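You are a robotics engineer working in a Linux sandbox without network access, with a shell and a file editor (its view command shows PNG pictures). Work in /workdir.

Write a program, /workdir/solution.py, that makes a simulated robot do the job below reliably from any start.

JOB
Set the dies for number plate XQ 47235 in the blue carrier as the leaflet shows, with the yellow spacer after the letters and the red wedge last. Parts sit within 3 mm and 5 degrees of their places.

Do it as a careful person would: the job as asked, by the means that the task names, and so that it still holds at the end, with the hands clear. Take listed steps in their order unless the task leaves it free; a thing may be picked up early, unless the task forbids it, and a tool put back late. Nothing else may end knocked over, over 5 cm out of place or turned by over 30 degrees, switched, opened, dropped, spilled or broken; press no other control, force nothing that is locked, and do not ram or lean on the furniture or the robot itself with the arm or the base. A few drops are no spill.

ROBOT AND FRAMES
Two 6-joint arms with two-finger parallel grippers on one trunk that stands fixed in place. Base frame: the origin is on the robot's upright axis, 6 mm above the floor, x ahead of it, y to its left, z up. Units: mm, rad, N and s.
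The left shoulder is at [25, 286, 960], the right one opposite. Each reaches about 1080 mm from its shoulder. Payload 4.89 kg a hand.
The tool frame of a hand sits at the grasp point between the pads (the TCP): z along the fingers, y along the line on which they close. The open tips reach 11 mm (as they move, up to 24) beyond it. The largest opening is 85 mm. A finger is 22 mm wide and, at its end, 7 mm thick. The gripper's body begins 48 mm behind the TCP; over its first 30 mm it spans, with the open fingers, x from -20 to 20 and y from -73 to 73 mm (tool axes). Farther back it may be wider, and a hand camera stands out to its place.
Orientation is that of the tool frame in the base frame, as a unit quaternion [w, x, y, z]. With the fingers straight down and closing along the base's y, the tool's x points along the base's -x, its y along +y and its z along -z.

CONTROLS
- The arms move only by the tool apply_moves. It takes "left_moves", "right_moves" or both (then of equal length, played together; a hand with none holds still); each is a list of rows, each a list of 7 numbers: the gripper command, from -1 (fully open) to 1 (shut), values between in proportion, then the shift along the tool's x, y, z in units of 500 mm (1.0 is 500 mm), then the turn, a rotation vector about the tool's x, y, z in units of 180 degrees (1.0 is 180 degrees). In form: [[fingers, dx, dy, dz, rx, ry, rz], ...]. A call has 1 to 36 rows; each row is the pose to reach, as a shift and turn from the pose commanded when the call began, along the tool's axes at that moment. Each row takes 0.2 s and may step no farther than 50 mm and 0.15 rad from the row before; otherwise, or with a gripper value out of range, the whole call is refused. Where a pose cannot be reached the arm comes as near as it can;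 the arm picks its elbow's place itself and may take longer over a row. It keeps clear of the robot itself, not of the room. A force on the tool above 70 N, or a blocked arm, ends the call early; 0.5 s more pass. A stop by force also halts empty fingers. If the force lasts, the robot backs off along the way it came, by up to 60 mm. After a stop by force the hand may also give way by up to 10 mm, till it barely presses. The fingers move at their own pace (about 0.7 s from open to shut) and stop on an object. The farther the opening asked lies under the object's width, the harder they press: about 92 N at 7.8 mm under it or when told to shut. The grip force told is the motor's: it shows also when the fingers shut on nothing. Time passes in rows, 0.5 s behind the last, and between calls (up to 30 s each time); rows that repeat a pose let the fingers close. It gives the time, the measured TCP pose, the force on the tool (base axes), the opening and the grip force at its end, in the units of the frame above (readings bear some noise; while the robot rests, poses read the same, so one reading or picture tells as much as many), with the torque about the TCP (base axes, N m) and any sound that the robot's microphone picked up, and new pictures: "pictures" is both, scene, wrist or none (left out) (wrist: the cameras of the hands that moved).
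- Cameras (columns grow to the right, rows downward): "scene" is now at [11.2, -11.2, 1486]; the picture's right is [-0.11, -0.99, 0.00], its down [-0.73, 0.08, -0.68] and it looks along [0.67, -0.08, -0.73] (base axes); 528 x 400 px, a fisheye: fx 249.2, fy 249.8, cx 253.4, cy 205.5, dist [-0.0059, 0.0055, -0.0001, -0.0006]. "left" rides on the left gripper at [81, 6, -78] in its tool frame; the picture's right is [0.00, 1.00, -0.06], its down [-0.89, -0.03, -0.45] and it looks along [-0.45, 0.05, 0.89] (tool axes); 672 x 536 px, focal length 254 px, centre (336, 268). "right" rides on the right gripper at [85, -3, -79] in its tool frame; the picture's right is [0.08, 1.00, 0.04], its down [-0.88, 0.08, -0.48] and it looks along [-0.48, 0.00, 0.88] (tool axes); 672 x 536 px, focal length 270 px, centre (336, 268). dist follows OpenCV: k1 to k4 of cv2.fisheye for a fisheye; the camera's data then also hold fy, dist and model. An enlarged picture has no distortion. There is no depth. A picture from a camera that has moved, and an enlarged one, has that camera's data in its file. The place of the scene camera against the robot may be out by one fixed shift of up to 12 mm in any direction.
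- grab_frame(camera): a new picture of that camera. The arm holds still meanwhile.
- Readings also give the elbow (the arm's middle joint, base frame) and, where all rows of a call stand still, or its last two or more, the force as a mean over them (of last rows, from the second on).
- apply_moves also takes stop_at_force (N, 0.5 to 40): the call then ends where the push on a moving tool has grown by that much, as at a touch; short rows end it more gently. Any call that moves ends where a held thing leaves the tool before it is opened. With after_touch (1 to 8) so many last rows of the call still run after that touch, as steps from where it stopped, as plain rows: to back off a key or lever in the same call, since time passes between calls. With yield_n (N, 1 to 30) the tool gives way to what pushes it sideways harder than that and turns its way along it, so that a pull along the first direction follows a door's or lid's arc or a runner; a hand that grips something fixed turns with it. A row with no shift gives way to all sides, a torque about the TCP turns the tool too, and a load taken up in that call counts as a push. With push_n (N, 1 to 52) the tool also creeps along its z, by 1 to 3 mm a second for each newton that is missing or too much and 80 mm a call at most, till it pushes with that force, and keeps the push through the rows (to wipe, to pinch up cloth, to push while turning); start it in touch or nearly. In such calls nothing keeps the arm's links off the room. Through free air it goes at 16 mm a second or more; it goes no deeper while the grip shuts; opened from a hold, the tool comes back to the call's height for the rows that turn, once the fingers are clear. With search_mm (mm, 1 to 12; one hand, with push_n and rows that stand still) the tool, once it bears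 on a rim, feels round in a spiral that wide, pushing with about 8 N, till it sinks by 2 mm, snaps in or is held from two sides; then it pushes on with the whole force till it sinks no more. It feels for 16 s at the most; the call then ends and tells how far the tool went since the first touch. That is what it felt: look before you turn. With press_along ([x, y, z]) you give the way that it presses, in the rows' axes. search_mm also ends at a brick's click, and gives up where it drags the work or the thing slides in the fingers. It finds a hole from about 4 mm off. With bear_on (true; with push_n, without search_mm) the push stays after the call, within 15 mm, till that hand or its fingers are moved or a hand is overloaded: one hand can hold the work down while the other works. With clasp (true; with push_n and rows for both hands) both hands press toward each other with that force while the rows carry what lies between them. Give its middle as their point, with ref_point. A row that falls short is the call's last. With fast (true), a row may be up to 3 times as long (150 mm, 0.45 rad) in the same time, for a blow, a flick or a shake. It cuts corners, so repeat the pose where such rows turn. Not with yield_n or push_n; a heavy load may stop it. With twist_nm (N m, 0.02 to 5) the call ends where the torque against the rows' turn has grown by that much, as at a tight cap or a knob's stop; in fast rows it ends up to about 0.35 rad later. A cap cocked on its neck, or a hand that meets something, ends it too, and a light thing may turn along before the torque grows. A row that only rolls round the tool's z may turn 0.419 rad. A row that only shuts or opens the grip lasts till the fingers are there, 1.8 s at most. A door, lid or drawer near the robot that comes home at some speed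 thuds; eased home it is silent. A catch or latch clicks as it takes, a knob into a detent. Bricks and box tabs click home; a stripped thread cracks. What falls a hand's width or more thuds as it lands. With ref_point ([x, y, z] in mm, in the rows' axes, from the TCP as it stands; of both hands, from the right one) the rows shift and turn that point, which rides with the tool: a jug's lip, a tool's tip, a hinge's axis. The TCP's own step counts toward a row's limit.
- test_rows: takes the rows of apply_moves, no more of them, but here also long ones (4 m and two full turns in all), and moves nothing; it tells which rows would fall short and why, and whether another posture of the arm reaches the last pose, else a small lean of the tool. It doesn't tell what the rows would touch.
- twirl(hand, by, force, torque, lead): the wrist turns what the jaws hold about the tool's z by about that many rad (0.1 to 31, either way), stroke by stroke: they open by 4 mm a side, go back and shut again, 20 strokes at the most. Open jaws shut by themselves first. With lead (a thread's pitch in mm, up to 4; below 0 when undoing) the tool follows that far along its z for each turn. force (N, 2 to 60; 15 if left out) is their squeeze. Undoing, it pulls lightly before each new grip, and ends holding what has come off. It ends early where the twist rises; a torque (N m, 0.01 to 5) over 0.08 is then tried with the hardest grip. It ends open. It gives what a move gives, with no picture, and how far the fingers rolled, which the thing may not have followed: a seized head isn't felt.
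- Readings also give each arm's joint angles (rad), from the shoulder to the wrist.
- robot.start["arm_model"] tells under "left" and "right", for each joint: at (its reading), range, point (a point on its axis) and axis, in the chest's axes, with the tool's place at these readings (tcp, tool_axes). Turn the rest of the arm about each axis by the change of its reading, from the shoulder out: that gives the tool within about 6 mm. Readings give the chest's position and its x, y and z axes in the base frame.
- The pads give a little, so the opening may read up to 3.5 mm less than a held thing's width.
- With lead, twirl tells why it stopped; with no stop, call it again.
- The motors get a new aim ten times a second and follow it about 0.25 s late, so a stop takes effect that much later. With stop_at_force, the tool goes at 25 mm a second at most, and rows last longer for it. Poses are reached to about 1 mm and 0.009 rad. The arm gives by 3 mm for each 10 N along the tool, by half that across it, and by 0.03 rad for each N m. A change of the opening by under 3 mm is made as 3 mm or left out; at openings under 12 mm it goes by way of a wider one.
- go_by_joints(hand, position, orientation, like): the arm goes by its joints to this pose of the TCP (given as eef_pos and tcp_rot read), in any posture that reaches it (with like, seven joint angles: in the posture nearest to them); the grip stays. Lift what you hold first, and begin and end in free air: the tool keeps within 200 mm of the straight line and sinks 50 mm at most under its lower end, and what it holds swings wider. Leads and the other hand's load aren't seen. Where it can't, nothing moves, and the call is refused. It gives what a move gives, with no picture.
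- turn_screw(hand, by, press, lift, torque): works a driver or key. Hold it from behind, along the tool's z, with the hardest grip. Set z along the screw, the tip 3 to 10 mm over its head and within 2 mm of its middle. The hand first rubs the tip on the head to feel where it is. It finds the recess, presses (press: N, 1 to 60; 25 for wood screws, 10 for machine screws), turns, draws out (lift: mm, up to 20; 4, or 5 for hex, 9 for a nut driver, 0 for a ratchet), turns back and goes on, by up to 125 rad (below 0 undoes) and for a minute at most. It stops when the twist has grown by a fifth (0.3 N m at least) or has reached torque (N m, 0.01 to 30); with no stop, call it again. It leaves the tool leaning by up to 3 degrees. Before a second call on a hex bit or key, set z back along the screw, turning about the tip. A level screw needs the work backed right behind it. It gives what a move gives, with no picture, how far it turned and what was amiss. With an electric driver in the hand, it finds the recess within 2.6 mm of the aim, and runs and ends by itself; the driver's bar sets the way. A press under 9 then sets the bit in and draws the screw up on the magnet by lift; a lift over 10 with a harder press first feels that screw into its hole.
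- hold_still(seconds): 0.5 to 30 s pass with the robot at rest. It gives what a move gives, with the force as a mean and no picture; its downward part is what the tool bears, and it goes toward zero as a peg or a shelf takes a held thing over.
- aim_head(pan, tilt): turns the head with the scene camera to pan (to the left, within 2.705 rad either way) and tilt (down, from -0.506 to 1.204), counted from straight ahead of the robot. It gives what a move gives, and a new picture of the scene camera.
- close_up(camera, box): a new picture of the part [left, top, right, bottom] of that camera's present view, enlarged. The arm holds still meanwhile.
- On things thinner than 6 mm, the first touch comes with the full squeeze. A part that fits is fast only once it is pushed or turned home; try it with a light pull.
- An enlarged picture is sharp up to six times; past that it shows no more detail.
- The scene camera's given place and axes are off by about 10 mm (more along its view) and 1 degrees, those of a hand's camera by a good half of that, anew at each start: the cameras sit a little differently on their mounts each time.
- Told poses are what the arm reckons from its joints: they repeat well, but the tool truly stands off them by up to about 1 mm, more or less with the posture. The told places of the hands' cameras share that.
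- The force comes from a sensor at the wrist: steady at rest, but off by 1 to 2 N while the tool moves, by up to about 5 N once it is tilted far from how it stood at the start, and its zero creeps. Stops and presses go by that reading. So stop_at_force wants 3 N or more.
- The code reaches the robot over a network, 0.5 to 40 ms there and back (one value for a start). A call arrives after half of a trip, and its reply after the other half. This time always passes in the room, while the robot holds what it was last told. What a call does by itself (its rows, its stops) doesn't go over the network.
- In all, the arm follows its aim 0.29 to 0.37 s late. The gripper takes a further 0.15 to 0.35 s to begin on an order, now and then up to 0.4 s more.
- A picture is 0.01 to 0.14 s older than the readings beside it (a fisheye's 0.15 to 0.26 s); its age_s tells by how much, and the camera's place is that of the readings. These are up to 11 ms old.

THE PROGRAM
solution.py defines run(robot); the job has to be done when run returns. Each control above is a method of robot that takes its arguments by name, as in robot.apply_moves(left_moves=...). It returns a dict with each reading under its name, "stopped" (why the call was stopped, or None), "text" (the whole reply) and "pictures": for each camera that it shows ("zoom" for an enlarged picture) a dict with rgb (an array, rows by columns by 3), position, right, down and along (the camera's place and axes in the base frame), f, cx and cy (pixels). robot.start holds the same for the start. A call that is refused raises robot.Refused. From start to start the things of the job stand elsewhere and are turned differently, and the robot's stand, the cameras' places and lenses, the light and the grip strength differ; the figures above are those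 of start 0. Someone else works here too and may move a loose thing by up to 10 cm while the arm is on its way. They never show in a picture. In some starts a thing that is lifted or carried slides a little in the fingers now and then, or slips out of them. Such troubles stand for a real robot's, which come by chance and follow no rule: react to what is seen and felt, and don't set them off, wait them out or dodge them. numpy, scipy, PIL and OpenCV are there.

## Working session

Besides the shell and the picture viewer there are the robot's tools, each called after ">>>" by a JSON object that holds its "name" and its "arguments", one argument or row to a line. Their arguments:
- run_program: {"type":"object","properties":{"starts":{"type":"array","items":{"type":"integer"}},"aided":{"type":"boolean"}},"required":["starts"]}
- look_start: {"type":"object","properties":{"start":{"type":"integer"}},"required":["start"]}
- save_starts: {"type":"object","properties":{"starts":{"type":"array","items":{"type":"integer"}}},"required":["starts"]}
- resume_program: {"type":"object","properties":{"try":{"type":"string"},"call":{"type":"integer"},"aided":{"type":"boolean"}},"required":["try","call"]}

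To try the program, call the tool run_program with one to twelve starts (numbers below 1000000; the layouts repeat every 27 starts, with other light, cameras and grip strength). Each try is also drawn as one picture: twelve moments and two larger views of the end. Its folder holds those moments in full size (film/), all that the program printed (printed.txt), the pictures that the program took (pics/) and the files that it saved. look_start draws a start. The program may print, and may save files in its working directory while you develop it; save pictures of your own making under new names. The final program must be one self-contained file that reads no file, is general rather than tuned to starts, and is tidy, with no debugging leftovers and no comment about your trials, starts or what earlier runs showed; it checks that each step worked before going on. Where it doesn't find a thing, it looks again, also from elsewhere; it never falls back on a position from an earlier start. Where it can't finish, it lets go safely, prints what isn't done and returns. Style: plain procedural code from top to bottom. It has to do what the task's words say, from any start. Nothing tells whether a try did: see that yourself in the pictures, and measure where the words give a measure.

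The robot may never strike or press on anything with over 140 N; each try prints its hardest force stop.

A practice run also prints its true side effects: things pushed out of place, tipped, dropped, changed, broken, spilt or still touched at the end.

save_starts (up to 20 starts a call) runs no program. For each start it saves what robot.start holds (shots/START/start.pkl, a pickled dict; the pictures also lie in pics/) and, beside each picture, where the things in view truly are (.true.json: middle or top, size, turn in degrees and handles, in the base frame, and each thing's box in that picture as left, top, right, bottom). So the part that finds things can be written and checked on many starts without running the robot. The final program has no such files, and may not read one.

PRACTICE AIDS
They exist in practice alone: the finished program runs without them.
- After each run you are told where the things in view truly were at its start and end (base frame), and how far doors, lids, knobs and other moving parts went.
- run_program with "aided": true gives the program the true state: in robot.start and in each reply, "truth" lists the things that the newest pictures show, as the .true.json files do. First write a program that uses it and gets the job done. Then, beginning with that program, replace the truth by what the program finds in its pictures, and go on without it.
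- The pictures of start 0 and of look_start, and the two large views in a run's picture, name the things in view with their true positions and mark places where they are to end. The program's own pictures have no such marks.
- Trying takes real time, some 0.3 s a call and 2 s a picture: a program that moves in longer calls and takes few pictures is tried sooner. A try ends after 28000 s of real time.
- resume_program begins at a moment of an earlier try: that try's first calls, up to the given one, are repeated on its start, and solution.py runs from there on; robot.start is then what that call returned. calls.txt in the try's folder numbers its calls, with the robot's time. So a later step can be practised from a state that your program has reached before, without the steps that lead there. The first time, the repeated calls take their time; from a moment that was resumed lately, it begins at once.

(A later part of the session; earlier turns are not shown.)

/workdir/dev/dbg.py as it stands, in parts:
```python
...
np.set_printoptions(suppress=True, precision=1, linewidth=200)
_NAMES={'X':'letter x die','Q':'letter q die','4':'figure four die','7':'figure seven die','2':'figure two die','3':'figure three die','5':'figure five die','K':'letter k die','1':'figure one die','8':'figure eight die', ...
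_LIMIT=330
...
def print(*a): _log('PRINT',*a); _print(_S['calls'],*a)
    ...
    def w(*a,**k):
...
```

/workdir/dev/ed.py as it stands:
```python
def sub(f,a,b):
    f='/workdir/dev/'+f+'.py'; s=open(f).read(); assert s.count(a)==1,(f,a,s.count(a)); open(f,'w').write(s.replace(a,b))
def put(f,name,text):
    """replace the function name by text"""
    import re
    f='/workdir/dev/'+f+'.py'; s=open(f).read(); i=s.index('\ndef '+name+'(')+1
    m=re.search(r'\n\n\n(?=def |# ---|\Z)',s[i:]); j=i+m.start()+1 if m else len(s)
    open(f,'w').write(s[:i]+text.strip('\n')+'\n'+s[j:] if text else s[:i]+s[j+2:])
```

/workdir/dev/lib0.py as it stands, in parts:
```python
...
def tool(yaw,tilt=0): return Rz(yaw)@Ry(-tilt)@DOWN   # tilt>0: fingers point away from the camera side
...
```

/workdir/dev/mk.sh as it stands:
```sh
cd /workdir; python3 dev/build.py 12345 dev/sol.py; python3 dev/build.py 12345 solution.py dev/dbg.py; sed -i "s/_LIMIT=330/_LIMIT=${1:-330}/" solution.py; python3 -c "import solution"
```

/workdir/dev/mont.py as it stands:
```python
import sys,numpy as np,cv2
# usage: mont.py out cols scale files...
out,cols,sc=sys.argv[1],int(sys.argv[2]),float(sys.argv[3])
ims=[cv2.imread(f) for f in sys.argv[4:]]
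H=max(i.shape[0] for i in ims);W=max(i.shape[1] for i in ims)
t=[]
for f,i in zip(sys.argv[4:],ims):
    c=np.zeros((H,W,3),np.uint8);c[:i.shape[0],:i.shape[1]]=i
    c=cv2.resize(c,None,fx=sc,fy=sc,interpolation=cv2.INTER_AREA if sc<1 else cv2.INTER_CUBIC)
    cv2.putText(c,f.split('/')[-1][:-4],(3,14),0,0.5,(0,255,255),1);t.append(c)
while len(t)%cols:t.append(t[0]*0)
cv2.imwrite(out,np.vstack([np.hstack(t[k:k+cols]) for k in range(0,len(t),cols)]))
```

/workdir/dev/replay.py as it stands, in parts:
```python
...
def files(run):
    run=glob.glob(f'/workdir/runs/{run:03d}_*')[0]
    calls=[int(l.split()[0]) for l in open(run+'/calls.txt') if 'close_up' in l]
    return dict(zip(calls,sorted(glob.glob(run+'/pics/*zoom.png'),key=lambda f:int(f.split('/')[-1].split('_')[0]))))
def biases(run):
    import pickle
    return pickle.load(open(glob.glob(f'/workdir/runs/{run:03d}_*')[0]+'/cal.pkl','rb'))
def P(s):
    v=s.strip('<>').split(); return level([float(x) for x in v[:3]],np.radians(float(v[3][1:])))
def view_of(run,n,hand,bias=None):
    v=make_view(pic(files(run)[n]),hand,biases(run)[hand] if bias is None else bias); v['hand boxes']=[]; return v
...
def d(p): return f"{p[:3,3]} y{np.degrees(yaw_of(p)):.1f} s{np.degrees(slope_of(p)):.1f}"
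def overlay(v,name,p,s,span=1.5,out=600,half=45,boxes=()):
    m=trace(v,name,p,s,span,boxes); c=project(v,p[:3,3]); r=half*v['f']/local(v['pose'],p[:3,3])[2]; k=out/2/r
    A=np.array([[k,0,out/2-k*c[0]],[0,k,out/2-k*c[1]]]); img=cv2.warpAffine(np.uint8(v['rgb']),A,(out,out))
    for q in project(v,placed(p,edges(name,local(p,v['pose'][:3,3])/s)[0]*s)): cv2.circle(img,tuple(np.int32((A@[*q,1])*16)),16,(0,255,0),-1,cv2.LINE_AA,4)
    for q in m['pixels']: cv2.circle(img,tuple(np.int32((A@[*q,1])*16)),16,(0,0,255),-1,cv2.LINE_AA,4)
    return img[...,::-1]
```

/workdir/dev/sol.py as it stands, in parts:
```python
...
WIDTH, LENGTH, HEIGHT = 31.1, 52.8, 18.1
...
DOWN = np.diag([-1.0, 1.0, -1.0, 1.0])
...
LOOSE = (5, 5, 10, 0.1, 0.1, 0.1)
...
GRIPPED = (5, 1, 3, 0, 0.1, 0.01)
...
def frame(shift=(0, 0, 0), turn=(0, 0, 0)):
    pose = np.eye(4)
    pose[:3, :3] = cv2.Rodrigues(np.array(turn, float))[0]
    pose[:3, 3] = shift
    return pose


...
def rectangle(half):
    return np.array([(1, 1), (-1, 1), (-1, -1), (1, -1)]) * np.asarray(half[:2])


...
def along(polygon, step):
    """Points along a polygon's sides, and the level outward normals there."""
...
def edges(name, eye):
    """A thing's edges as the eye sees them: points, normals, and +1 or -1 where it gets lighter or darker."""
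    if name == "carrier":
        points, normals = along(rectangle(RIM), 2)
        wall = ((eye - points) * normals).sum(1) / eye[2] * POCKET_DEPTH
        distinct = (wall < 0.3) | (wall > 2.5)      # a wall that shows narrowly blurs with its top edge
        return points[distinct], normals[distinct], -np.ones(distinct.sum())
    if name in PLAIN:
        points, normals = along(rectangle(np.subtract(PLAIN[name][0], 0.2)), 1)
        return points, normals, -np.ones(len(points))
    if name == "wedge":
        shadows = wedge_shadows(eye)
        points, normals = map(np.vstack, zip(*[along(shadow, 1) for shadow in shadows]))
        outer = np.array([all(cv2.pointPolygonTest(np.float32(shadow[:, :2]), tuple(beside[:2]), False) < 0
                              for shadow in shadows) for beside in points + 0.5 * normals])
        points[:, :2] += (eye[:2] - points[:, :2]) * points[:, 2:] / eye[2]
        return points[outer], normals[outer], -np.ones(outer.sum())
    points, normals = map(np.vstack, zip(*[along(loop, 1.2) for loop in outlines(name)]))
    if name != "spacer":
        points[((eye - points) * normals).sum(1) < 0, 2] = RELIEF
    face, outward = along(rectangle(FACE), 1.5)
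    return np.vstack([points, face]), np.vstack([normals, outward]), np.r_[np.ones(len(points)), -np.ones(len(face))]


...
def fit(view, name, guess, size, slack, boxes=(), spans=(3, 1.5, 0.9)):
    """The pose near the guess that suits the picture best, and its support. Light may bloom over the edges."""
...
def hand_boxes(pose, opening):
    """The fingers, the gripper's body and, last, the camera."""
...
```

```bash
cd /workdir && grep -h "TRUTH die leaflet\|TRUTH die pan\|TRUTH die carrier" runs/018*/log.txt; cut -c1-220 runs/018_start6/log.txt | awk '$1>=200' | grep -v "best_fit"; ls runs/018_start6 runs/018_start6/film
```

```text
  1    TRUTH die carrier [821.0, 147.0, 757.0] -87.0 0 [747.0, 767.0] [311.0, 99.0, 20.0]
  2    TRUTH die pan [850.0, 148.0, 749.0] -87.0 0 [743.0, 755.0] [786.0, 321.0, 12.0]
  4     TRUTH die leaflet [1146.0, 155.0, 875.0] -88.0 0 [743.0, 1008.0] [420.0, 193.0, 265.0]
  1    TRUTH die carrier [801.0, -33.0, 756.0] -85.0 0 [745.0, 766.0] [326.0, 103.0, 21.0]
  1    TRUTH die pan [829.0, -31.0, 747.0] -85.0 0 [740.0, 753.0] [827.0, 318.0, 13.0]
  2    TRUTH die leaflet [1150.0, 86.0, 873.0] -87.0 0 [740.0, 1006.0] [420.0, 193.0, 265.0]
  1    TRUTH die carrier [806.0, 5.0, 750.0] -86.0 0 [740.0, 760.0] [304.0, 97.0, 19.0]
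  1    TRUTH die pan [836.0, 7.0, 742.0] -86.0 0 [735.0, 748.0] [809.0, 335.0, 12.0]
  2    TRUTH die leaflet [1153.0, 59.0, 868.0] -82.0 0 [735.0, 1001.0] [420.0, 193.0, 265.0]
  2    TRUTH die carrier [856.0, -8.0, 747.0] -89.0 0 [737.0, 757.0] [318.0, 101.0, 20.0]
  2    TRUTH die pan [884.0, -8.0, 738.0] -89.0 0 [732.0, 744.0] [783.0, 318.0, 12.0]
  4     TRUTH die leaflet [1182.0, 60.0, 865.0] -88.0 0 [732.0, 998.0] [420.0, 193.0, 265.0]
  2    TRUTH die carrier [791.0, -37.0, 763.0] -87.0 0 [753.0, 773.0] [307.0, 97.0, 20.0]
  2    TRUTH die pan [819.0, -35.0, 755.0] -87.0 0 [749.0, 761.0] [817.0, 316.0, 12.0]
  2    TRUTH die leaflet [1134.0, -117.0, 881.0] -85.0 0 [749.0, 1014.0] [420.0, 193.0, 265.0]
  2    TRUTH die carrier [872.0, 115.0, 747.0] -84.0 0 [737.0, 757.0] [314.0, 100.0, 20.0]
  2    TRUTH die pan [900.0, 118.0, 738.0] -84.0 0 [732.0, 745.0] [804.0, 326.0, 13.0]
  4     TRUTH die leaflet [1212.0, 249.0, 864.0] -92.0 0 [732.0, 997.0] [420.0, 193.0, 265.0]
200 = -> True 
200 pick  5 {left w54 m6.5 tilt-22.0 tcp[-9.2  0.  13.4]}
202  feel  left <949.3 186.0 768.2 y-23.8 s158.0> -> 0.48 at <949.4 185.8 768.7 y-23.7 s158.0> F[0.8, 0.6, -1.9] w67.6/0 
203  set_fingers  left 44.36 -> None at <949.3 185.9 767.7 y-23.7 s158.0> F[0.4, 1.7, -1.4] w54.3/48 
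204     TRUTH figure five die [958.0, 183.0, 760.0] -24.0 0 [749.0, 770.0] 
205     TRUTH figure five die [958.0, 183.0, 794.0] -24.0 0 [783.0, 805.0] 
205 insert  5 {left w54 m6.5 tilt-22.0 tcp[-9.2  0.  13.4]}
206     TRUTH figure five die [857.0, -71.0, 794.0] -89.0 0 [783.0, 805.0] 
207  measure_held  5 {left w54 m6.5 tilt-21.4 tcp[-9.3  0.3 13. ]} -> (view#207 <856.2 -71.3 801.1 y-89.3 s0.3>) {left w54 m6.5 tilt-21.4 tcp[-9.3  0.3 13. ]}
207  fit -> (<854.9 -8.1 757.5 y-89.3 s0.0> 1.00) carrier view#207 moved [ 1.  -0.9  0. ]
208     TRUTH figure five die [856.0, -106.0, 794.0] -89.0 1 [783.0, 805.0] 
209      TRUTH figure five die [857.0, -107.0, 763.0] -89.0 1 [752.0, 774.0] 
209  feel  left <856.3 -97.7 783.6 y-89.2 s158.6> -> 0.47 at <856.3 -97.9 783.2 y-89.3 s158.6> F[1.6, 2.2, -1.6] w54.3/48 
210      TRUTH figure five die [857.0, -103.0, 763.0] -89.0 1 [752.0, 774.0] 
210  feel  left <856.3 -94.2 783.6 y-89.2 s158.6> -> 0.62 at <856.6 -94.1 783.1 y-89.3 s158.6> F[1.7, 1.9, -1.1] w54.3/48 
211      TRUTH figure five die [857.0, -103.0, 761.0] -89.0 0 [750.0, 772.0] 
211  feel  left <856.3 -94.2 777.6 y-89.2 s158.6> -> 3.91 at <856.6 -94.5 781.5 y-89.4 s158.2> F[1.4, 1.4, 5.5] w54.3/48 
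212     play short <856.3 -94.2 777.6 y-89.2 s158.6> at <856.6 -94.4 781.5 y-89.4 s158.2> F[1.9, 1.8, -0.4] w62.3/0  None
212  set_fingers  left 62.36 -> None at <856.6 -94.4 781.5 y-89.4 s158.2> F[1.9, 1.8, -0.4] w62.3/0 
213 = -> True 
213 inspect  left (X Q spacer 4 7 2 3 5)
215  fit -> (<855.5 -7.6 757.5 y-89.4 s0.0> 1.00) carrier view#215 moved [ 0.4 -0.3  0. ]
215  seated  view#215 X -> True [-0.   0.1  0. ]
215  seated  view#215 Q -> True [-0.3  0.2  0. ]
215  seated  view#215 spacer -> True [-0.4 -0.2  0. ]
215  seated  view#215 4 -> True [-0.7 -0.   0. ]
215  seated  view#215 7 -> True [-1.   0.4  0. ]
215  seated  view#215 2 -> True [-1.2 -0.2  0. ]
215  seated  view#215 3 -> True [-1.6  0.5  0. ]
215  seated  view#215 5 -> True [-1.1  0.5  0. ]
215 plan  wedge -> ({right w54 m3.5 tilt-22.0 tcp[-9.2  0.  13.4]} None) 
215 examine  wedge {right w54 m3.5 tilt-22.0 tcp[-9.2  0.  13.4]}
218 = -> True 
218 pick  wedge {right w54 m3.5 tilt-22.0 tcp[-9.2  0.  13.4]}
220  feel  right <771.7 246.6 767.4 y85.4 s158.0> -> 0.42 at <771.6 246.2 767.2 y85.3 s158.0> F[0.8, -0.4, 0.1] w62.3/0 
221  set_fingers  right 44.36 -> None at <771.5 246.2 767.4 y85.3 s158.1> F[0.6, -0.3, 0.9] w54.3/46 
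222     TRUTH locking wedge [773.0, 255.0, 766.0] -95.0 0 [748.0, 783.0] 
223     TRUTH locking wedge [773.0, 253.0, 754.0] -96.0 0 [737.0, 772.0] 
223    play short <771.7 246.6 814.5 y85.4 s158.0> at <771.5 246.2 814.8 y85.3 s158.0> F[0.0, -0.4, 0.0] w44.5/0 stopped in row 4 (right hand): the held thing left the tool; the commanded pose is now the stopped in row 4
223 PRINT Trying again: the right hand did not get through: stopped in row 4 (right hand): the held thing left the tool; the commanded pose is now the measured one.
223 recover  wedge
224  set_fingers  right 62.36 -> None at <771.5 246.2 814.8 y85.3 s158.0> F[0.0, -0.4, -0.3] w62.3/0 
225 search_part  wedge ([772.4 255.7 754. ])
228  find_parts view#228 <772.4 255.7 755.6 y-89.4 s0.0> (130 130) -> K<811.5 201.6 754.4 y-89.3 s0.0> 1<891.1 202.5 754.3 y-89.2 s0.0> wedge<773.7 253.1 750.6 y84.2 s0.0> 
228 plan  wedge -> ({right w54 m6.5 tilt-22.0 tcp[-9.2  0.  13.4]} None) 
228 examine  wedge {right w54 m6.5 tilt-22.0 tcp[-9.2  0.  13.4]}
231 = -> True 
231 pick  wedge {right w54 m6.5 tilt-22.0 tcp[-9.2  0.  13.4]}
233  feel  right <771.9 244.2 767.2 y84.3 s158.0> -> 0.57 at <772.4 244.0 767.0 y84.2 s157.8> F[0.3, -0.8, 0.2] w67.6/0 
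234  set_fingers  right 44.36 -> None at <772.4 243.9 767.1 y84.2 s157.8> F[0.4, -0.9, 1.0] w54.3/47 
235     TRUTH locking wedge [773.0, 253.0, 766.0] -96.0 0 [749.0, 784.0] 
236     TRUTH locking wedge [773.0, 253.0, 801.0] -96.0 0 [783.0, 818.0] 
236 insert  wedge {right w54 m6.5 tilt-22.0 tcp[-9.2  0.  13.4]}
237     TRUTH locking wedge [790.0, -66.0, 800.0] 60.0 5 [781.0, 819.0] 
238     TRUTH locking wedge [856.0, -105.0, 800.0] 91.0 4 [781.0, 819.0] 
239  measure_held  wedge {right w54 m6.5 tilt-21.7 tcp[-8.2  1.  15.8]} -> (view#239 <855.3 -103.9 798.8 y-89.1 s0.5>) {right w54 m6.5 tilt-21.7 tcp[-8.2  1.  15.8]}
239  fit -> (<854.7 -7.3 757.5 y-89.2 s0.0> 0.99) carrier view#239 moved [-0.3 -0.9  0. ]
240     TRUTH locking wedge [857.0, -138.0, 802.0] 91.0 5 [783.0, 821.0] 
241      TRUTH locking wedge [858.0, -138.0, 772.0] 91.0 5 [753.0, 791.0] 
241  feel  right <857.4 -127.8 786.4 y-89.5 s158.3> -> 0.50 at <857.9 -127.8 786.4 y-89.4 s158.3> F[-0.3, 0.0, -1.2] w54.3/47 
242      TRUTH locking wedge [858.0, -138.0, 770.0] 91.0 5 [751.0, 788.0] 
242  feel  right <857.4 -127.8 780.4 y-89.5 s158.3> -> 3.80 at <857.5 -128.0 784.2 y-89.4 s158.2> F[-1.4, -0.6, 4.6] w54.3/46 
243     play short <857.4 -127.8 780.4 y-89.5 s158.3> at <857.4 -128.0 784.3 y-89.4 s158.2> F[-0.1, 0.5, -0.1] w62.3/0  None
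243  set_fingers  right 62.36 -> None at <857.4 -128.0 784.3 y-89.4 s158.2> F[-0.1, 0.5, -0.1] w62.3/0 
244 = -> True 
244 inspect  right (X Q spacer 4 7 2 3 5 wedge)
246  fit -> (<855.4 -7.0 757.5 y-89.3 s0.0> 1.00) carrier view#246 moved [-0.6 -0.1  0. ]
246  seated  view#246 X -> True [0.2 0.4 0. ]
246  seated  view#246 Q -> True [-0.2  0.6  0. ]
246  seated  view#246 spacer -> True [-0.4  0.1  0. ]
246  seated  view#246 4 -> True [-0.9  0.2  0. ]
246  seated  view#246 7 -> True [-1.1  0.5  0. ]
246  seated  view#246 2 -> True [-1.4 -0.   0. ]
246  seated  view#246 3 -> True [-1.7  0.6  0. ]
246  seated  view#246 5 -> True [-1.1  0.6  0. ]
246  seated  view#246 wedge -> True [2.  0.6 0. ]
247 PRINT All nine parts sit in their slots.
247 PRINT real 460 s
runs/018_start6:
cal.pkl
calls.txt
film
film.png
log.txt
pics
printed.txt
solution.py

runs/018_start6/film:
00_0s.png
01_30s.png
02_56s.png
03_82s.png
04_122s.png
05_152s.png
06_179s.png
07_226s.png
08_283s.png
09_353s.png
10_416s.png
11_510s.png
```

```bash
cd /workdir && cat dev/replay.py; python3 dev/replay.py 018_start6 2 1.0 231 239 246 2>&1 | tail -3; grep -h "wedge view#239" runs/018_start6/log.txt; ls runs/018_start6/pics | tail -6
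```

```text
import sys,glob,json,re;sys.path.insert(0,'/workdir/dev')
from sol import *
import sol
np.set_printoptions(suppress=True,precision=2,linewidth=200)
def pic(f):
    d=json.load(open(f[:-4]+'.json')); d={k:np.array(v) if isinstance(v,list) else v for k,v in d.items()}; d['rgb']=cv2.imread(f)[...,::-1].copy(); return d
def files(run):
    run=glob.glob(f'/workdir/runs/{run:03d}_*')[0]
    calls=[int(l.split()[0]) for l in open(run+'/calls.txt') if 'close_up' in l]
    return dict(zip(calls,sorted(glob.glob(run+'/pics/*zoom.png'),key=lambda f:int(f.split('/')[-1].split('_')[0]))))
def biases(run):
    import pickle
    return pickle.load(open(glob.glob(f'/workdir/runs/{run:03d}_*')[0]+'/cal.pkl','rb'))
def P(s):
    v=s.strip('<>').split(); return level([float(x) for x in v[:3]],np.radians(float(v[3][1:])))
def view_of(run,n,hand,bias=None):
    v=make_view(pic(files(run)[n]),hand,biases(run)[hand] if bias is None else bias); v['hand boxes']=[]; return v
if __name__=='__main__':
    F=files(int(sys.argv[1])); import os
    os.system('python3 /workdir/dev/mont.py /tmp/m.png %s %s '%(sys.argv[2],sys.argv[3])+' '.join(F[int(n)] for n in sys.argv[4:]))
def d(p): return f"{p[:3,3]} y{np.degrees(yaw_of(p)):.1f} s{np.degrees(slope_of(p)):.1f}"
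def overlay(v,name,p,s,span=1.5,out=600,half=45,boxes=()):
    m=trace(v,name,p,s,span,boxes); c=project(v,p[:3,3]); r=half*v['f']/local(v['pose'],p[:3,3])[2]; k=out/2/r
    A=np.array([[k,0,out/2-k*c[0]],[0,k,out/2-k*c[1]]]); img=cv2.warpAffine(np.uint8(v['rgb']),A,(out,out))
    for q in project(v,placed(p,edges(name,local(p,v['pose'][:3,3])/s)[0]*s)): cv2.circle(img,tuple(np.int32((A@[*q,1])*16)),16,(0,255,0),-1,cv2.LINE_AA,4)
    for q in m['pixels']: cv2.circle(img,tuple(np.int32((A@[*q,1])*16)),16,(0,0,255),-1,cv2.LINE_AA,4)
    return img[...,::-1]
    F=files(int(sys.argv[1])); import os
            ~~~^^^^^^^^^^^^^
ValueError: invalid literal for int() with base 10: '018_start6'
239   best_fit -> (<855.3 -103.9 798.8 y-89.1 s0.5> 0.92) wedge view#239 moved [-0.9 -1.  -2.3]
270_zoom.json
270_zoom.png
279_zoom.json
279_zoom.png
286_zoom.json
286_zoom.png
```

```bash
cd /workdir && python3 - <<'E'
s=open('dev/replay.py').read()
s=s.replace("def files(run):\n    run=glob.glob(f'/workdir/runs/{run:03d}_*')[0]","def folder(run):\n    a,*b=str(run).split('_'); return glob.glob('/workdir/runs/%03d_%s'%(int(a),'start'+b[0] if b else '*'))[0]\ndef files(run):\n    run=folder(run)")
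s=s.replace("open(glob.glob(f'/workdir/runs/{run:03d}_*')[0]+'/cal.pkl'","open(folder(run)+'/cal.pkl'").replace("F=files(int(sys.argv[1]))","F=files(sys.argv[1])")
open('dev/replay.py','w').write(s)
E
python3 dev/replay.py 18_6 2 1.0 231 239 246
```

```text
(no output)
```

View /tmp/m.png

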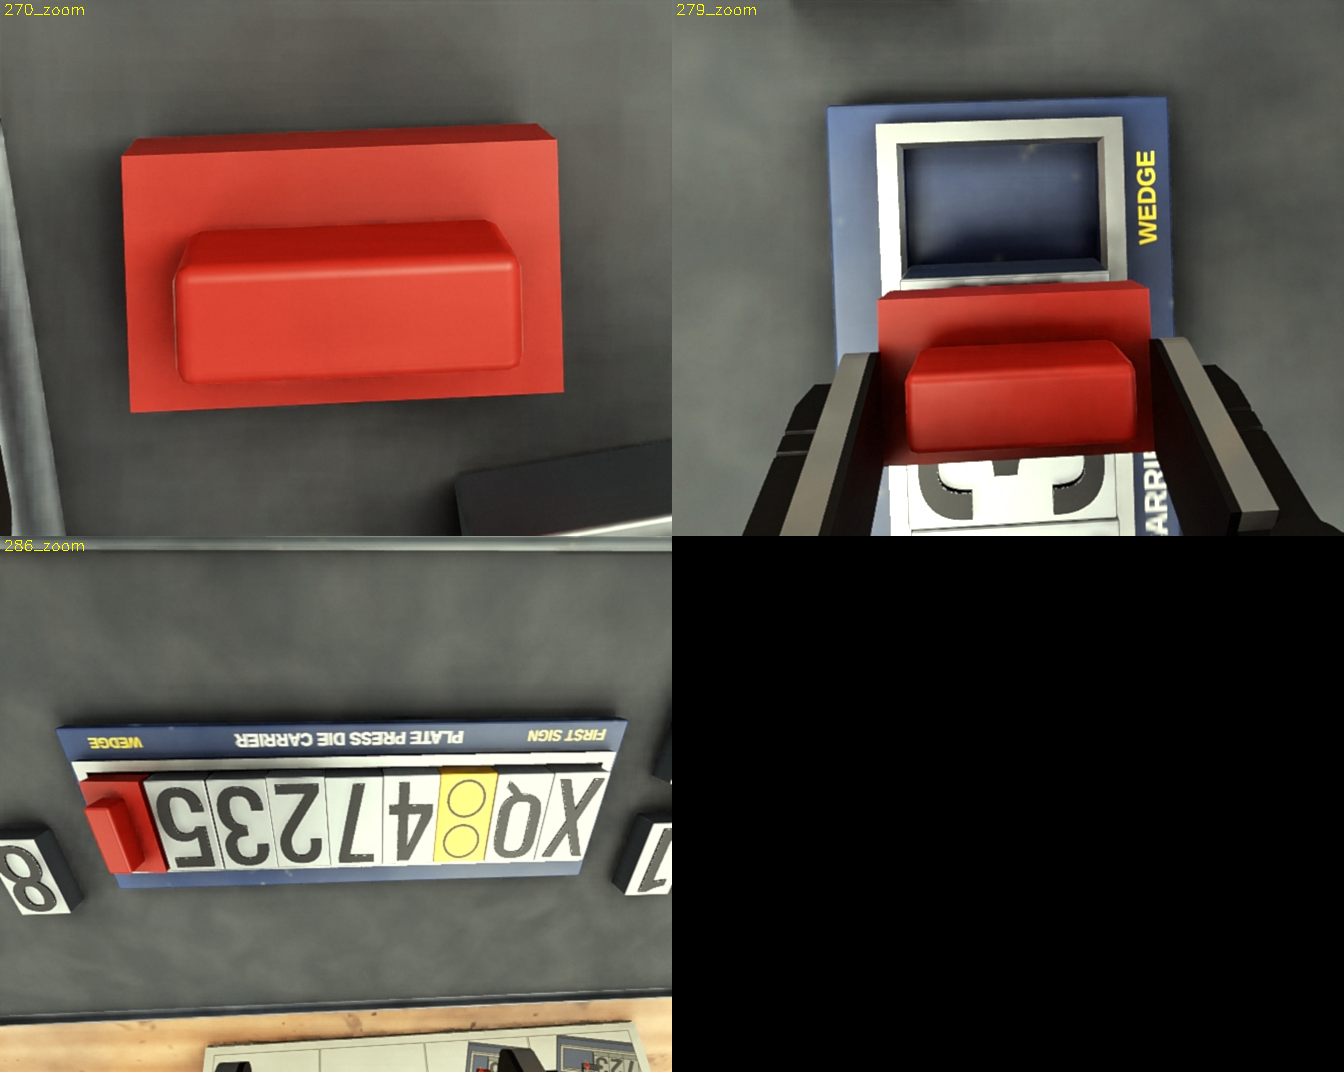

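```bash
cd /workdir && cat > dev/t8.py <<'E'
# replay all held / examine wedge fits
from replay import *
import pickle
def cases(name):
    for f in sorted(glob.glob('/workdir/runs/0[1-9]*/log.txt')):
        r=f.split('/')[-2]; run=r.replace('start','')
        if int(r[:3])<14 or not glob.glob(f[:-7]+'cal.pkl'): continue
        L=open(f).read().split('\n'); truth=None; hand=None
        tn={'wedge':'locking wedge','spacer':'seal spacer'}[name]
        for i,l in enumerate(L):
            if 'TRUTH '+tn in l: truth=l.split(tn)[1][:50]
            m=re.search(r'(examine|insert)  %s \{(\w+) w\d+ m[\d.]+ tilt(\S+) tcp\[(.*?)\]'%name,l)
            if m: stage,hand,tilt,tcp=m[1],m[2],float(m[3]),np.array(m[4].split(),float); seen=set()
            m=re.search(r'best_fit -> \((<.*?>) ([\d.]+)\) %s view#(\d+)'%name,l)
            if m and m[3] not in seen: seen.add(m[3]); yield run,stage,hand,tilt,tcp,int(m[3]),m[1],truth
if __name__=='__main__':
  ims=[]
  for run,stage,hand,tilt,tcp,n,old,truth in cases('wedge'):
    B=biases(run); v=view_of(run,n,hand); s=B['size']; tool=v['told']@np.linalg.inv(B['mount'][hand])
    if stage=='insert':
        g=frame(turn=(0,-np.radians(tilt),0))@DOWN; g[:3,3]=(abs(tcp[0])*np.sign(-tilt),0,tcp[2]); guess=tool@np.linalg.inv(g); bx=hand_boxes(tool,LENGTH*s-2)[:4]
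        res=[fit(v,'wedge',guess@frame((x,0,z),(0,a,0)),s,GRIPPED,bx) for x,z,a in ((0,0,0),(1,1,.08),(-1,0,-.08))]
    else:
        bx=hand_boxes(tool,66)[:-1]; res=[fit(v,'wedge',P(old)@frame((x,0,z),(b,a,0)),s,LOOSE,bx) for x,z,a,b in ((0,0,0,0),(1,1,.08,0),(-1,0,-.05,.05))]
    print(run,stage,tilt,n,old,'TRUE',truth); print('       ',' | '.join('%s %.2f'%(d(p),sh) for p,sh in res))
    ims.append(overlay(v,'wedge',res[0][0],s,0.9,400,40,bx))
  ims+=[ims[0]*0]*(-len(ims)%4); cv2.imwrite('/tmp/m.png',np.vstack([np.hstack(ims[i:i+4]) for i in range(0,len(ims),4)][-3:]))
E
cat > /tmp/e5.py <<'E'
from ed import *
sub('p2','''        return points[outer], normals[outer], -np.ones(outer.sum())
''','''        top, outward = along(rectangle((WIDTH / 2, LENGTH / 2)), 1.5)
        shaded = ((eye - top) * outward).sum(1) > 0.17 * eye[2]     # a side shows below these, darker than the top
        points, normals = np.vstack([points[outer], top[shaded]]), np.vstack([normals[outer], outward[shaded]])
        return points, normals, -np.ones(len(points))
''')
E
PYTHONPATH=dev python3 /tmp/e5.py; bash dev/mk.sh 600; cd dev; python3 t8.py
```

```text
014_1 examine -0.0 249 <913.5 -606.5 748.1 y88.8 s0.5> TRUE  [914.0, -607.0, 749.0] -91.0 0 [732.0, 766.0]
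        [ 913.5  -606.52  748.07] y88.8 s0.4 0.96 | [ 913.5  -606.52  748.07] y88.8 s0.4 0.97 | [ 913.5  -606.52  748.08] y88.8 s0.4 0.97
014_1 insert -0.0 256 <865.4 -246.8 798.0 y84.3 s0.8> TRUE  [865.0, -248.0, 799.0] -96.0 0 [782.0, 816.0]
        [ 865.41 -246.85  797.99] y84.3 s0.8 0.80 | [ 865.4  -246.86  798.  ] y84.3 s0.8 0.80 | [ 865.4  -246.86  798.  ] y84.3 s0.8 0.80
014_7 examine -0.0 208 <966.8 -381.2 759.7 y148.3 s0.4> TRUE  [967.0, -381.0, 760.0] -32.0 0 [742.0, 778.0]
        [ 966.81 -381.22  759.69] y148.3 s0.3 1.00 | [ 966.81 -381.22  759.69] y148.3 s0.2 1.00 | [ 966.81 -381.22  759.69] y148.3 s0.3 1.00
014_7 examine 8.0 219 <971.2 -381.0 759.9 y145.0 s0.5> TRUE  [971.0, -381.0, 760.0] -35.0 0 [742.0, 778.0]
        [ 971.21 -380.97  759.96] y145.0 s0.3 0.99 | [ 971.2  -380.97  759.96] y145.0 s0.3 1.00 | [ 971.21 -380.97  759.96] y145.0 s0.3 1.00
014_7 examine -0.0 231 <900.5 -240.7 765.0 y12.0 s0.5> TRUE  [900.0, -241.0, 765.0] 12.0 0 [747.0, 783.0]
        [ 900.48 -240.67  764.98] y12.0 s0.3 1.00 | [ 900.48 -240.67  764.98] y12.0 s0.3 1.00 | [ 900.48 -240.68  764.99] y12.0 s0.3 1.00
014_7 insert -0.0 238 <774.3 2.4 811.0 y94.9 s1.2> TRUE  [774.0, 2.0, 811.0] 95.0 0 [794.0, 829.0]
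        [774.28   2.38 811.08] y94.9 s0.8 0.81 | [774.29   2.39 811.07] y94.9 s0.9 0.81 | [774.29   2.39 811.08] y94.9 s0.8 0.81
018_10 examine -0.0 267 <866.6 508.6 763.8 y90.1 s0.5> TRUE  [867.0, 507.0, 765.0] 90.0 0 [747.0, 782.0] [31.0
        [866.59 508.57 763.89] y90.1 s0.4 0.96 | [866.59 508.57 763.89] y90.1 s0.4 0.96 | [866.59 508.56 763.89] y90.1 s0.4 0.96
018_10 insert -0.0 275 <828.6 -10.6 809.6 y-87.6 s1.5> TRUE  [828.0, -11.0, 810.0] -88.0 0 [793.0, 827.0] 
        [828.6  -10.61 809.59] y-87.6 s1.5 0.80 | [828.6  -10.6  809.59] y-87.6 s1.6 0.80 | [828.6  -10.59 809.6 ] y-87.6 s1.5 0.80
018_14 examine -0.0 196 <933.3 -215.3 762.9 y64.6 s0.7> TRUE  [933.0, -215.0, 763.0] -115.0 0 [745.0, 781.0] [3
        [ 933.27 -215.31  762.96] y64.6 s0.6 0.95 | [ 933.27 -215.31  762.96] y64.6 s0.6 0.95 | [ 933.27 -215.31  762.96] y64.6 s0.6 0.95
018_14 examine -0.0 198 <933.4 -215.2 762.9 y64.6 s0.7> TRUE  [933.0, -215.0, 763.0] -115.0 0 [745.0, 781.0] [3
        [ 933.4  -215.18  762.96] y64.6 s0.6 0.94 | [ 933.4  -215.18  762.96] y64.6 s0.6 0.94 | [ 933.4  -215.18  762.96] y64.6 s0.6 0.94
018_14 insert -0.0 205 <809.6 -133.5 810.5 y95.4 s0.0> TRUE  [809.0, -134.0, 811.0] -85.0 0 [793.0, 829.0] 
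        [ 809.59 -133.5   810.44] y95.3 s0.1 0.75 | [ 809.59 -133.49  810.44] y95.3 s0.2 0.75 | [ 809.6  -133.51  810.45] y95.3 s0.1 0.75
018_5 examine -0.0 196 <914.2 -338.8 757.0 y101.4 s0.6> TRUE  [914.0, -339.0, 757.0] -79.0 0 [740.0, 773.0] [31
        [ 914.25 -338.83  757.03] y101.4 s0.5 0.91 | [ 914.25 -338.83  757.03] y101.4 s0.5 0.91 | [ 914.25 -338.84  757.03] y101.4 s0.5 0.91
018_5 insert -0.0 203 <811.7 -86.1 801.8 y94.4 s1.4> TRUE  [812.0, -86.0, 802.0] -86.0 0 [785.0, 819.0] 
        [811.65 -86.07 801.81] y94.3 s1.4 0.80 | [811.65 -86.07 801.81] y94.3 s1.5 0.80 | [811.66 -86.07 801.81] y94.3 s1.4 0.80
018_6 examine -22.0 218 <772.5 255.7 753.9 y85.3 s0.5> TRUE  [772.0, 255.0, 754.0] -95.0 0 [737.0, 772.0] [32.
        [772.46 255.73 753.97] y85.3 s0.3 0.99 | [772.46 255.73 753.97] y85.3 s0.3 0.99 | [772.47 255.73 753.97] y85.3 s0.3 0.99
018_6 examine -22.0 231 <772.8 253.3 753.7 y84.2 s0.5> TRUE  [773.0, 253.0, 754.0] -96.0 0 [737.0, 772.0] 
        [772.85 253.39 753.77] y84.2 s0.2 0.99 | [772.85 253.39 753.77] y84.2 s0.3 0.99 | [772.86 253.38 753.77] y84.2 s0.3 0.99
018_6 insert -22.0 239 <855.3 -103.9 798.8 y-89.1 s0.5> TRUE  [856.0, -105.0, 800.0] 91.0 4 [781.0, 819.0] 
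        [ 855.31 -103.89  798.78] y90.9 s0.5 0.74 | [ 855.31 -104.45  799.06] y90.9 s2.3 0.86 | [ 855.31 -104.71  799.2 ] y90.9 s3.6 0.86
018_8 examine 8.0 191 <908.9 -54.1 770.6 y-4.3 s0.5> TRUE  [908.0, -54.0, 770.0] -4.0 0 [753.0, 787.0] [31.0
        [908.91 -54.11 770.67] y-4.3 s0.3 0.96 | [908.91 -54.11 770.67] y-4.3 s0.3 0.96 | [908.91 -54.11 770.67] y-4.3 s0.3 0.96
018_8 insert 8.0 198 <796.2 -129.5 815.9 y93.1 s0.5> TRUE  [796.0, -129.0, 816.0] 93.0 0 [799.0, 833.0] 
        [ 796.14 -128.61  816.2 ] y93.2 s0.8 0.64 | [ 796.14 -128.58  816.25] y93.3 s1.3 0.64 | [ 796.15 -128.71  816.21] y93.2 s0.3 0.64
018_9 examine -0.0 232 <804.0 -176.1 753.8 y130.8 s1.4> TRUE  [803.0, -176.0, 754.0] 131.0 0 [737.0, 771.0] [32
        [ 803.34 -176.67  753.59] y130.7 s0.3 0.87 | [ 803.33 -176.66  753.6 ] y130.7 s0.3 0.87 | [ 803.33 -176.67  753.59] y130.7 s0.3 0.87
018_9 examine -8.0 243 <852.3 -83.9 753.1 y-84.5 s0.5> TRUE  [852.0, -83.0, 754.0] -84.0 0 [737.0, 771.0] 
        [852.27 -83.89 753.16] y-84.5 s0.4 1.00 | [852.27 -83.89 753.16] y-84.5 s0.4 1.00 | [852.27 -83.89 753.16] y-84.5 s0.4 1.00
018_9 insert -8.0 250 <888.2 -43.2 798.7 y-84.5 s0.2> TRUE  [888.0, -42.0, 800.0] -84.0 0 [782.0, 817.0] 
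        [888.22 -43.09 798.74] y-84.5 s0.2 0.90 | [888.22 -43.09 798.74] y-84.5 s0.1 0.90 | [888.22 -43.09 798.75] y-84.5 s0.2 0.91
```

View /tmp/m.png

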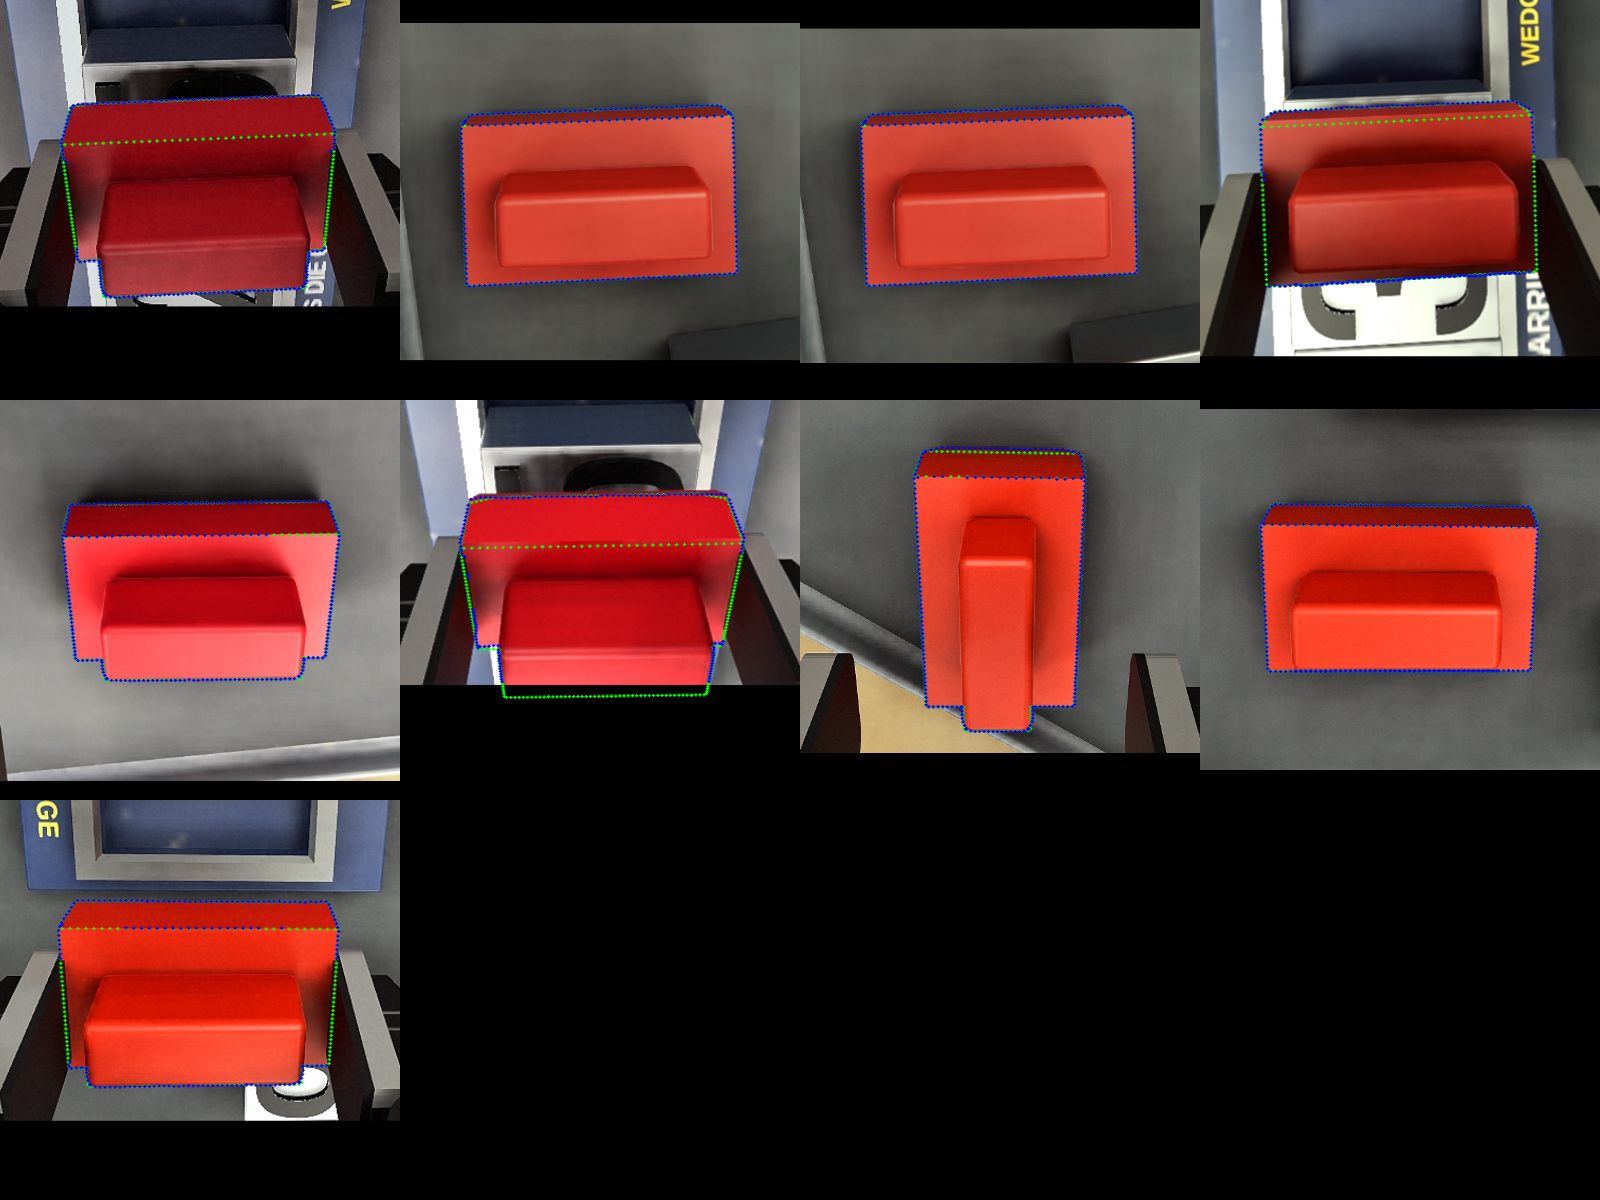

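```bash
cd /workdir && cat > /tmp/s.py <<'E'
import glob,re,numpy as np,collections
N={'X':'letter x die','Q':'letter q die','4':'figure four die','7':'figure seven die','2':'figure two die','3':'figure three die','5':'figure five die','spacer':'seal spacer','wedge':'locking wedge'}
S=collections.defaultdict(list); H=collections.defaultdict(list)
for f in sorted(glob.glob('/workdir/runs/01[48]*/log.txt')):
    T={};stage=None
    for l in open(f):
        m=re.search(r'TRUTH (.*?) \[(.*?)\] (\S+) (\S+) \[(.*?)\]',l)
        if m: T[m[1]]=(eval(m[2]),float(m[3]),float(m[4]),eval(m[5]))
        m=re.search(r'size ([\d.]+)',l)
        if m: size=float(m[1])
        m=re.search(r'(examine|insert)  (\S+) \{\w+ w(\d+) \S+ tilt(\S+)',l)
        if m: stage=m[1]; tilt=float(m[4]); w=int(m[3])
        m=re.search(r'best_fit -> \(<(\S+) (\S+) (\S+) y(\S+) s(\S+)> ([\d.]+)\) (\S+) view',l)
        if m and stage:
            t=T[N[m[7]]]
            if float(m[6])>.6: (S if stage=='examine' else H)[m[7]].append((float(m[5]),t[2],round(float(m[3])-t[3][0]-18.1*size,1),float(m[6]),tilt))
            stage=None
for D in S,H:
  for n,v in D.items():
    v=np.array(v); e=np.abs(v[:,0]-v[:,1]); print(n,len(v),'slope err',np.sort(e)[-4:].round(1),'dz %.1f..%.1f'%(v[:,2].min(),v[:,2].max()),'merit',np.sort(v[:,3])[:3],'true tilt',np.sort(v[:,1])[-2:])
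  print()
E
python3 /tmp/s.py
```

```text
X 14 slope err [0.7 1.3 3.7 7.5] dz -1.6..1.1 merit [0.94 0.95 0.96] true tilt [0. 0.]
Q 10 slope err [0.4 0.4 0.6 1.5] dz -1.2..0.4 merit [0.91 0.97 0.97] true tilt [0. 0.]
spacer 9 slope err [0.3 0.4 0.4 0.8] dz -1.1..1.0 merit [0.99 1.   1.  ] true tilt [0. 0.]
4 10 slope err [0.6 0.6 0.8 1.3] dz -1.3..-0.1 merit [0.94 0.95 0.95] true tilt [0. 1.]
7 10 slope err [0.7 0.7 1.1 1.1] dz -2.0..0.1 merit [0.93 0.97 0.97] true tilt [0. 0.]
2 10 slope err [0.5 0.7 0.9 1.5] dz -1.3..0.7 merit [0.96 0.96 0.96] true tilt [0. 0.]
3 8 slope err [0.5 0.5 0.5 0.6] dz -1.5..0.4 merit [0.93 0.97 0.97] true tilt [0. 0.]
5 10 slope err [0.4 0.4 0.5 0.9] dz -1.5..0.5 merit [0.95 0.97 0.97] true tilt [0. 0.]
wedge 13 slope err [0.6 0.7 0.7 1.4] dz -2.3..-0.4 merit [0.97 0.97 0.97] true tilt [0. 0.]

X 8 slope err [0.5 0.6 0.7 0.8] dz -0.6..0.5 merit [0.92 0.93 0.94] true tilt [1. 1.]
Q 8 slope err [0.2 0.5 0.6 1.1] dz -0.7..0.6 merit [0.9  0.92 0.93] true tilt [0. 1.]
spacer 8 slope err [0.3 0.3 0.5 0.6] dz -1.1..-0.2 merit [0.91 0.93 0.93] true tilt [0. 1.]
4 9 slope err [0.7 0.8 0.8 2.4] dz -1.0..0.2 merit [0.88 0.91 0.91] true tilt [1. 2.]
7 8 slope err [0.3 0.3 0.4 0.8] dz -0.2..0.4 merit [0.93 0.94 0.94] true tilt [1. 1.]
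2 8 slope err [0.3 0.3 0.5 0.8] dz -0.6..0.4 merit [0.9  0.92 0.93] true tilt [0. 1.]
3 8 slope err [0.5 0.6 0.7 0.9] dz -1.0..0.8 merit [0.92 0.93 0.93] true tilt [0. 1.]
5 8 slope err [0.3 0.4 0.4 0.4] dz -1.3..0.6 merit [0.89 0.92 0.92] true tilt [0. 0.]
wedge 8 slope err [1.2 1.4 1.5 3.5] dz -2.1..-0.8 merit [0.83 0.83 0.85] true tilt [0. 4.]
```

```bash
cd /workdir && for f in runs/01[48]*/log.txt; do echo $f; grep -h "  fit -> .* X view" $f | awk '{print $1,$7,$8,$9}' | paste - - ; done; grep -h "true_cameras" runs/018*/log.txt | cut -c1-260;  grep -h "measure_pan" runs/018*/log.txt
```

```text
runs/014_start1/log.txt
67 y-179.8 s7.5> 0.86)	67 y-1.7 s0.0> 0.99)
70 y-1.7 s0.0> 0.98)	70 y178.2 s0.0> 0.77)
runs/014_start7/log.txt
39 y99.7 s0.0> 0.72)	39 y-80.3 s0.0> 0.99)
42 y-80.3 s0.0> 0.99)	42 y99.7 s0.0> 0.73)
runs/018_start10/log.txt
40 y7.2 s0.0> 0.76)	40 y-172.8 s0.0> 0.98)
45 y-172.6 s0.0> 0.99)	45 y7.4 s0.0> 0.79)
runs/018_start14/log.txt
40 y-13.4 s0.0> 0.97)	40 y166.6 s0.0> 0.81)
runs/018_start5/log.txt
40 y57.3 s0.0> 0.99)	40 y-122.7 s0.0> 0.81)
runs/018_start6/log.txt
40 y46.4 s0.0> 0.95)	40 y-133.6 s0.0> 0.74)
runs/018_start8/log.txt
40 y-23.6 s0.0> 0.73)	40 y156.4 s0.0> 0.99)
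42 y156.4 s0.0> 0.99)	42 y-23.6 s0.0> 0.73)
runs/018_start9/log.txt
47 y2.9 s0.0> 0.82)	47 y-177.0 s0.0> 0.96)
50 y-177.1 s0.0> 0.99)	50 y3.0 s0.0> 0.78)
66 y-174.8 s0.0> 0.98)	66 y5.1 s0.0> 0.81)
 28 true_cameras  -> True <821.6 147.7 767.1 y-87.4 s0.0> size 1.0094 [ -3.3  -3.5 -14. ] [0.25, -0.36, -0.16] [ 1.7 -0.7  1.4] [0.16, 0.26, -0.52] found/support 1.00/1.00 1.00/0.98 1.00/0.99 1.00/0.95 1.00/0.94 1.00/0.86 1.00/0.97 1.00/0.53 1.00/0.84 1.00/0.8
 28 true_cameras  -> True <801.6 -33.6 766.5 y-85.0 s0.0> size 1.0555 [-5.8  0.9 -2.2] [0.48, -0.38, -0.41] [-2.4  0.7 13.2] [0.17, -0.21, -0.02] found/support 1.00/1.00 1.00/1.00 1.00/0.99 1.00/0.94 1.00/0.83 1.00/0.98 1.00/1.00 1.00/0.84 1.00/1.00 1.00/0.99 
 28 true_cameras  -> True <806.3 5.5 759.9 y-86.1 s0.0> size 0.9853 [ 3.6  4.7 -6.2] [-0.28, -0.29, -0.14] [ 1.8 -4.2  0.6] [0.45, 0.81, 0.46] found/support 1.00/1.00 1.00/0.98 1.00/1.00 1.00/0.94 1.00/0.91 1.00/0.78 1.00/1.00 1.00/0.36 1.00/1.00 1.00/0.96 1.0
 28 true_cameras  -> True <855.4 -7.5 757.5 y-89.3 s0.0> size 1.0296 [ 0.1 -5.9 -1.6] [0.45, 0.52, -0.4] [-1.4 -1.5 15.3] [-0.28, -0.13, -0.19] found/support 1.00/1.00 1.00/0.89 1.00/0.90 1.00/0.95 1.00/0.79 1.00/1.00 1.00/1.00 1.00/0.94 1.00/1.00 1.00/0.98 1.
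 28 true_cameras  -> True <792.1 -36.6 773.4 y-87.1 s0.0> size 0.9947 [1.9 1.7 2.5] [0.38, -0.22, -0.22] [-4.4  2.3  4.6] [0.25, -0.29, -0.29] found/support 1.00/1.00 1.00/0.98 1.00/1.00 1.00/0.98 1.00/0.89 1.00/0.36 1.00/1.00 1.00/0.87 1.00/0.99 1.00/0.93 1.0
 28 true_cameras  -> True <871.9 114.9 756.3 y-84.4 s0.0> size 1.0185 [-2.1  0.2 -6.8] [0.15, -0.45, 0.01] [ 4.9  0.3 -2.5] [0.62, 0.01, 0.07] found/support 1.00/1.00 1.00/0.89 1.00/1.00 1.00/0.99 1.00/0.78 1.00/0.83 1.00/1.00 1.00/0.95 1.00/1.00 1.00/0.99 1.0
 37 measure_pan -> None <851.6 149.1 747.0 y-87.4 s0.0> [790. 326.]
 37 measure_pan -> None <829.6 -32.1 745.5 y-85.0 s0.0> [828. 318.]
 37 measure_pan -> None <836.2 7.6 740.3 y-86.1 s0.0> [810. 338.]
 37 measure_pan -> None <884.4 -6.2 737.0 y-89.3 s0.0> [784. 320.]
 37 measure_pan -> None <820.0 -35.2 753.6 y-87.1 s0.0> [818. 318.]
 37 measure_pan -> None <900.9 116.7 736.0 y-84.4 s0.0> [804. 328.]
```

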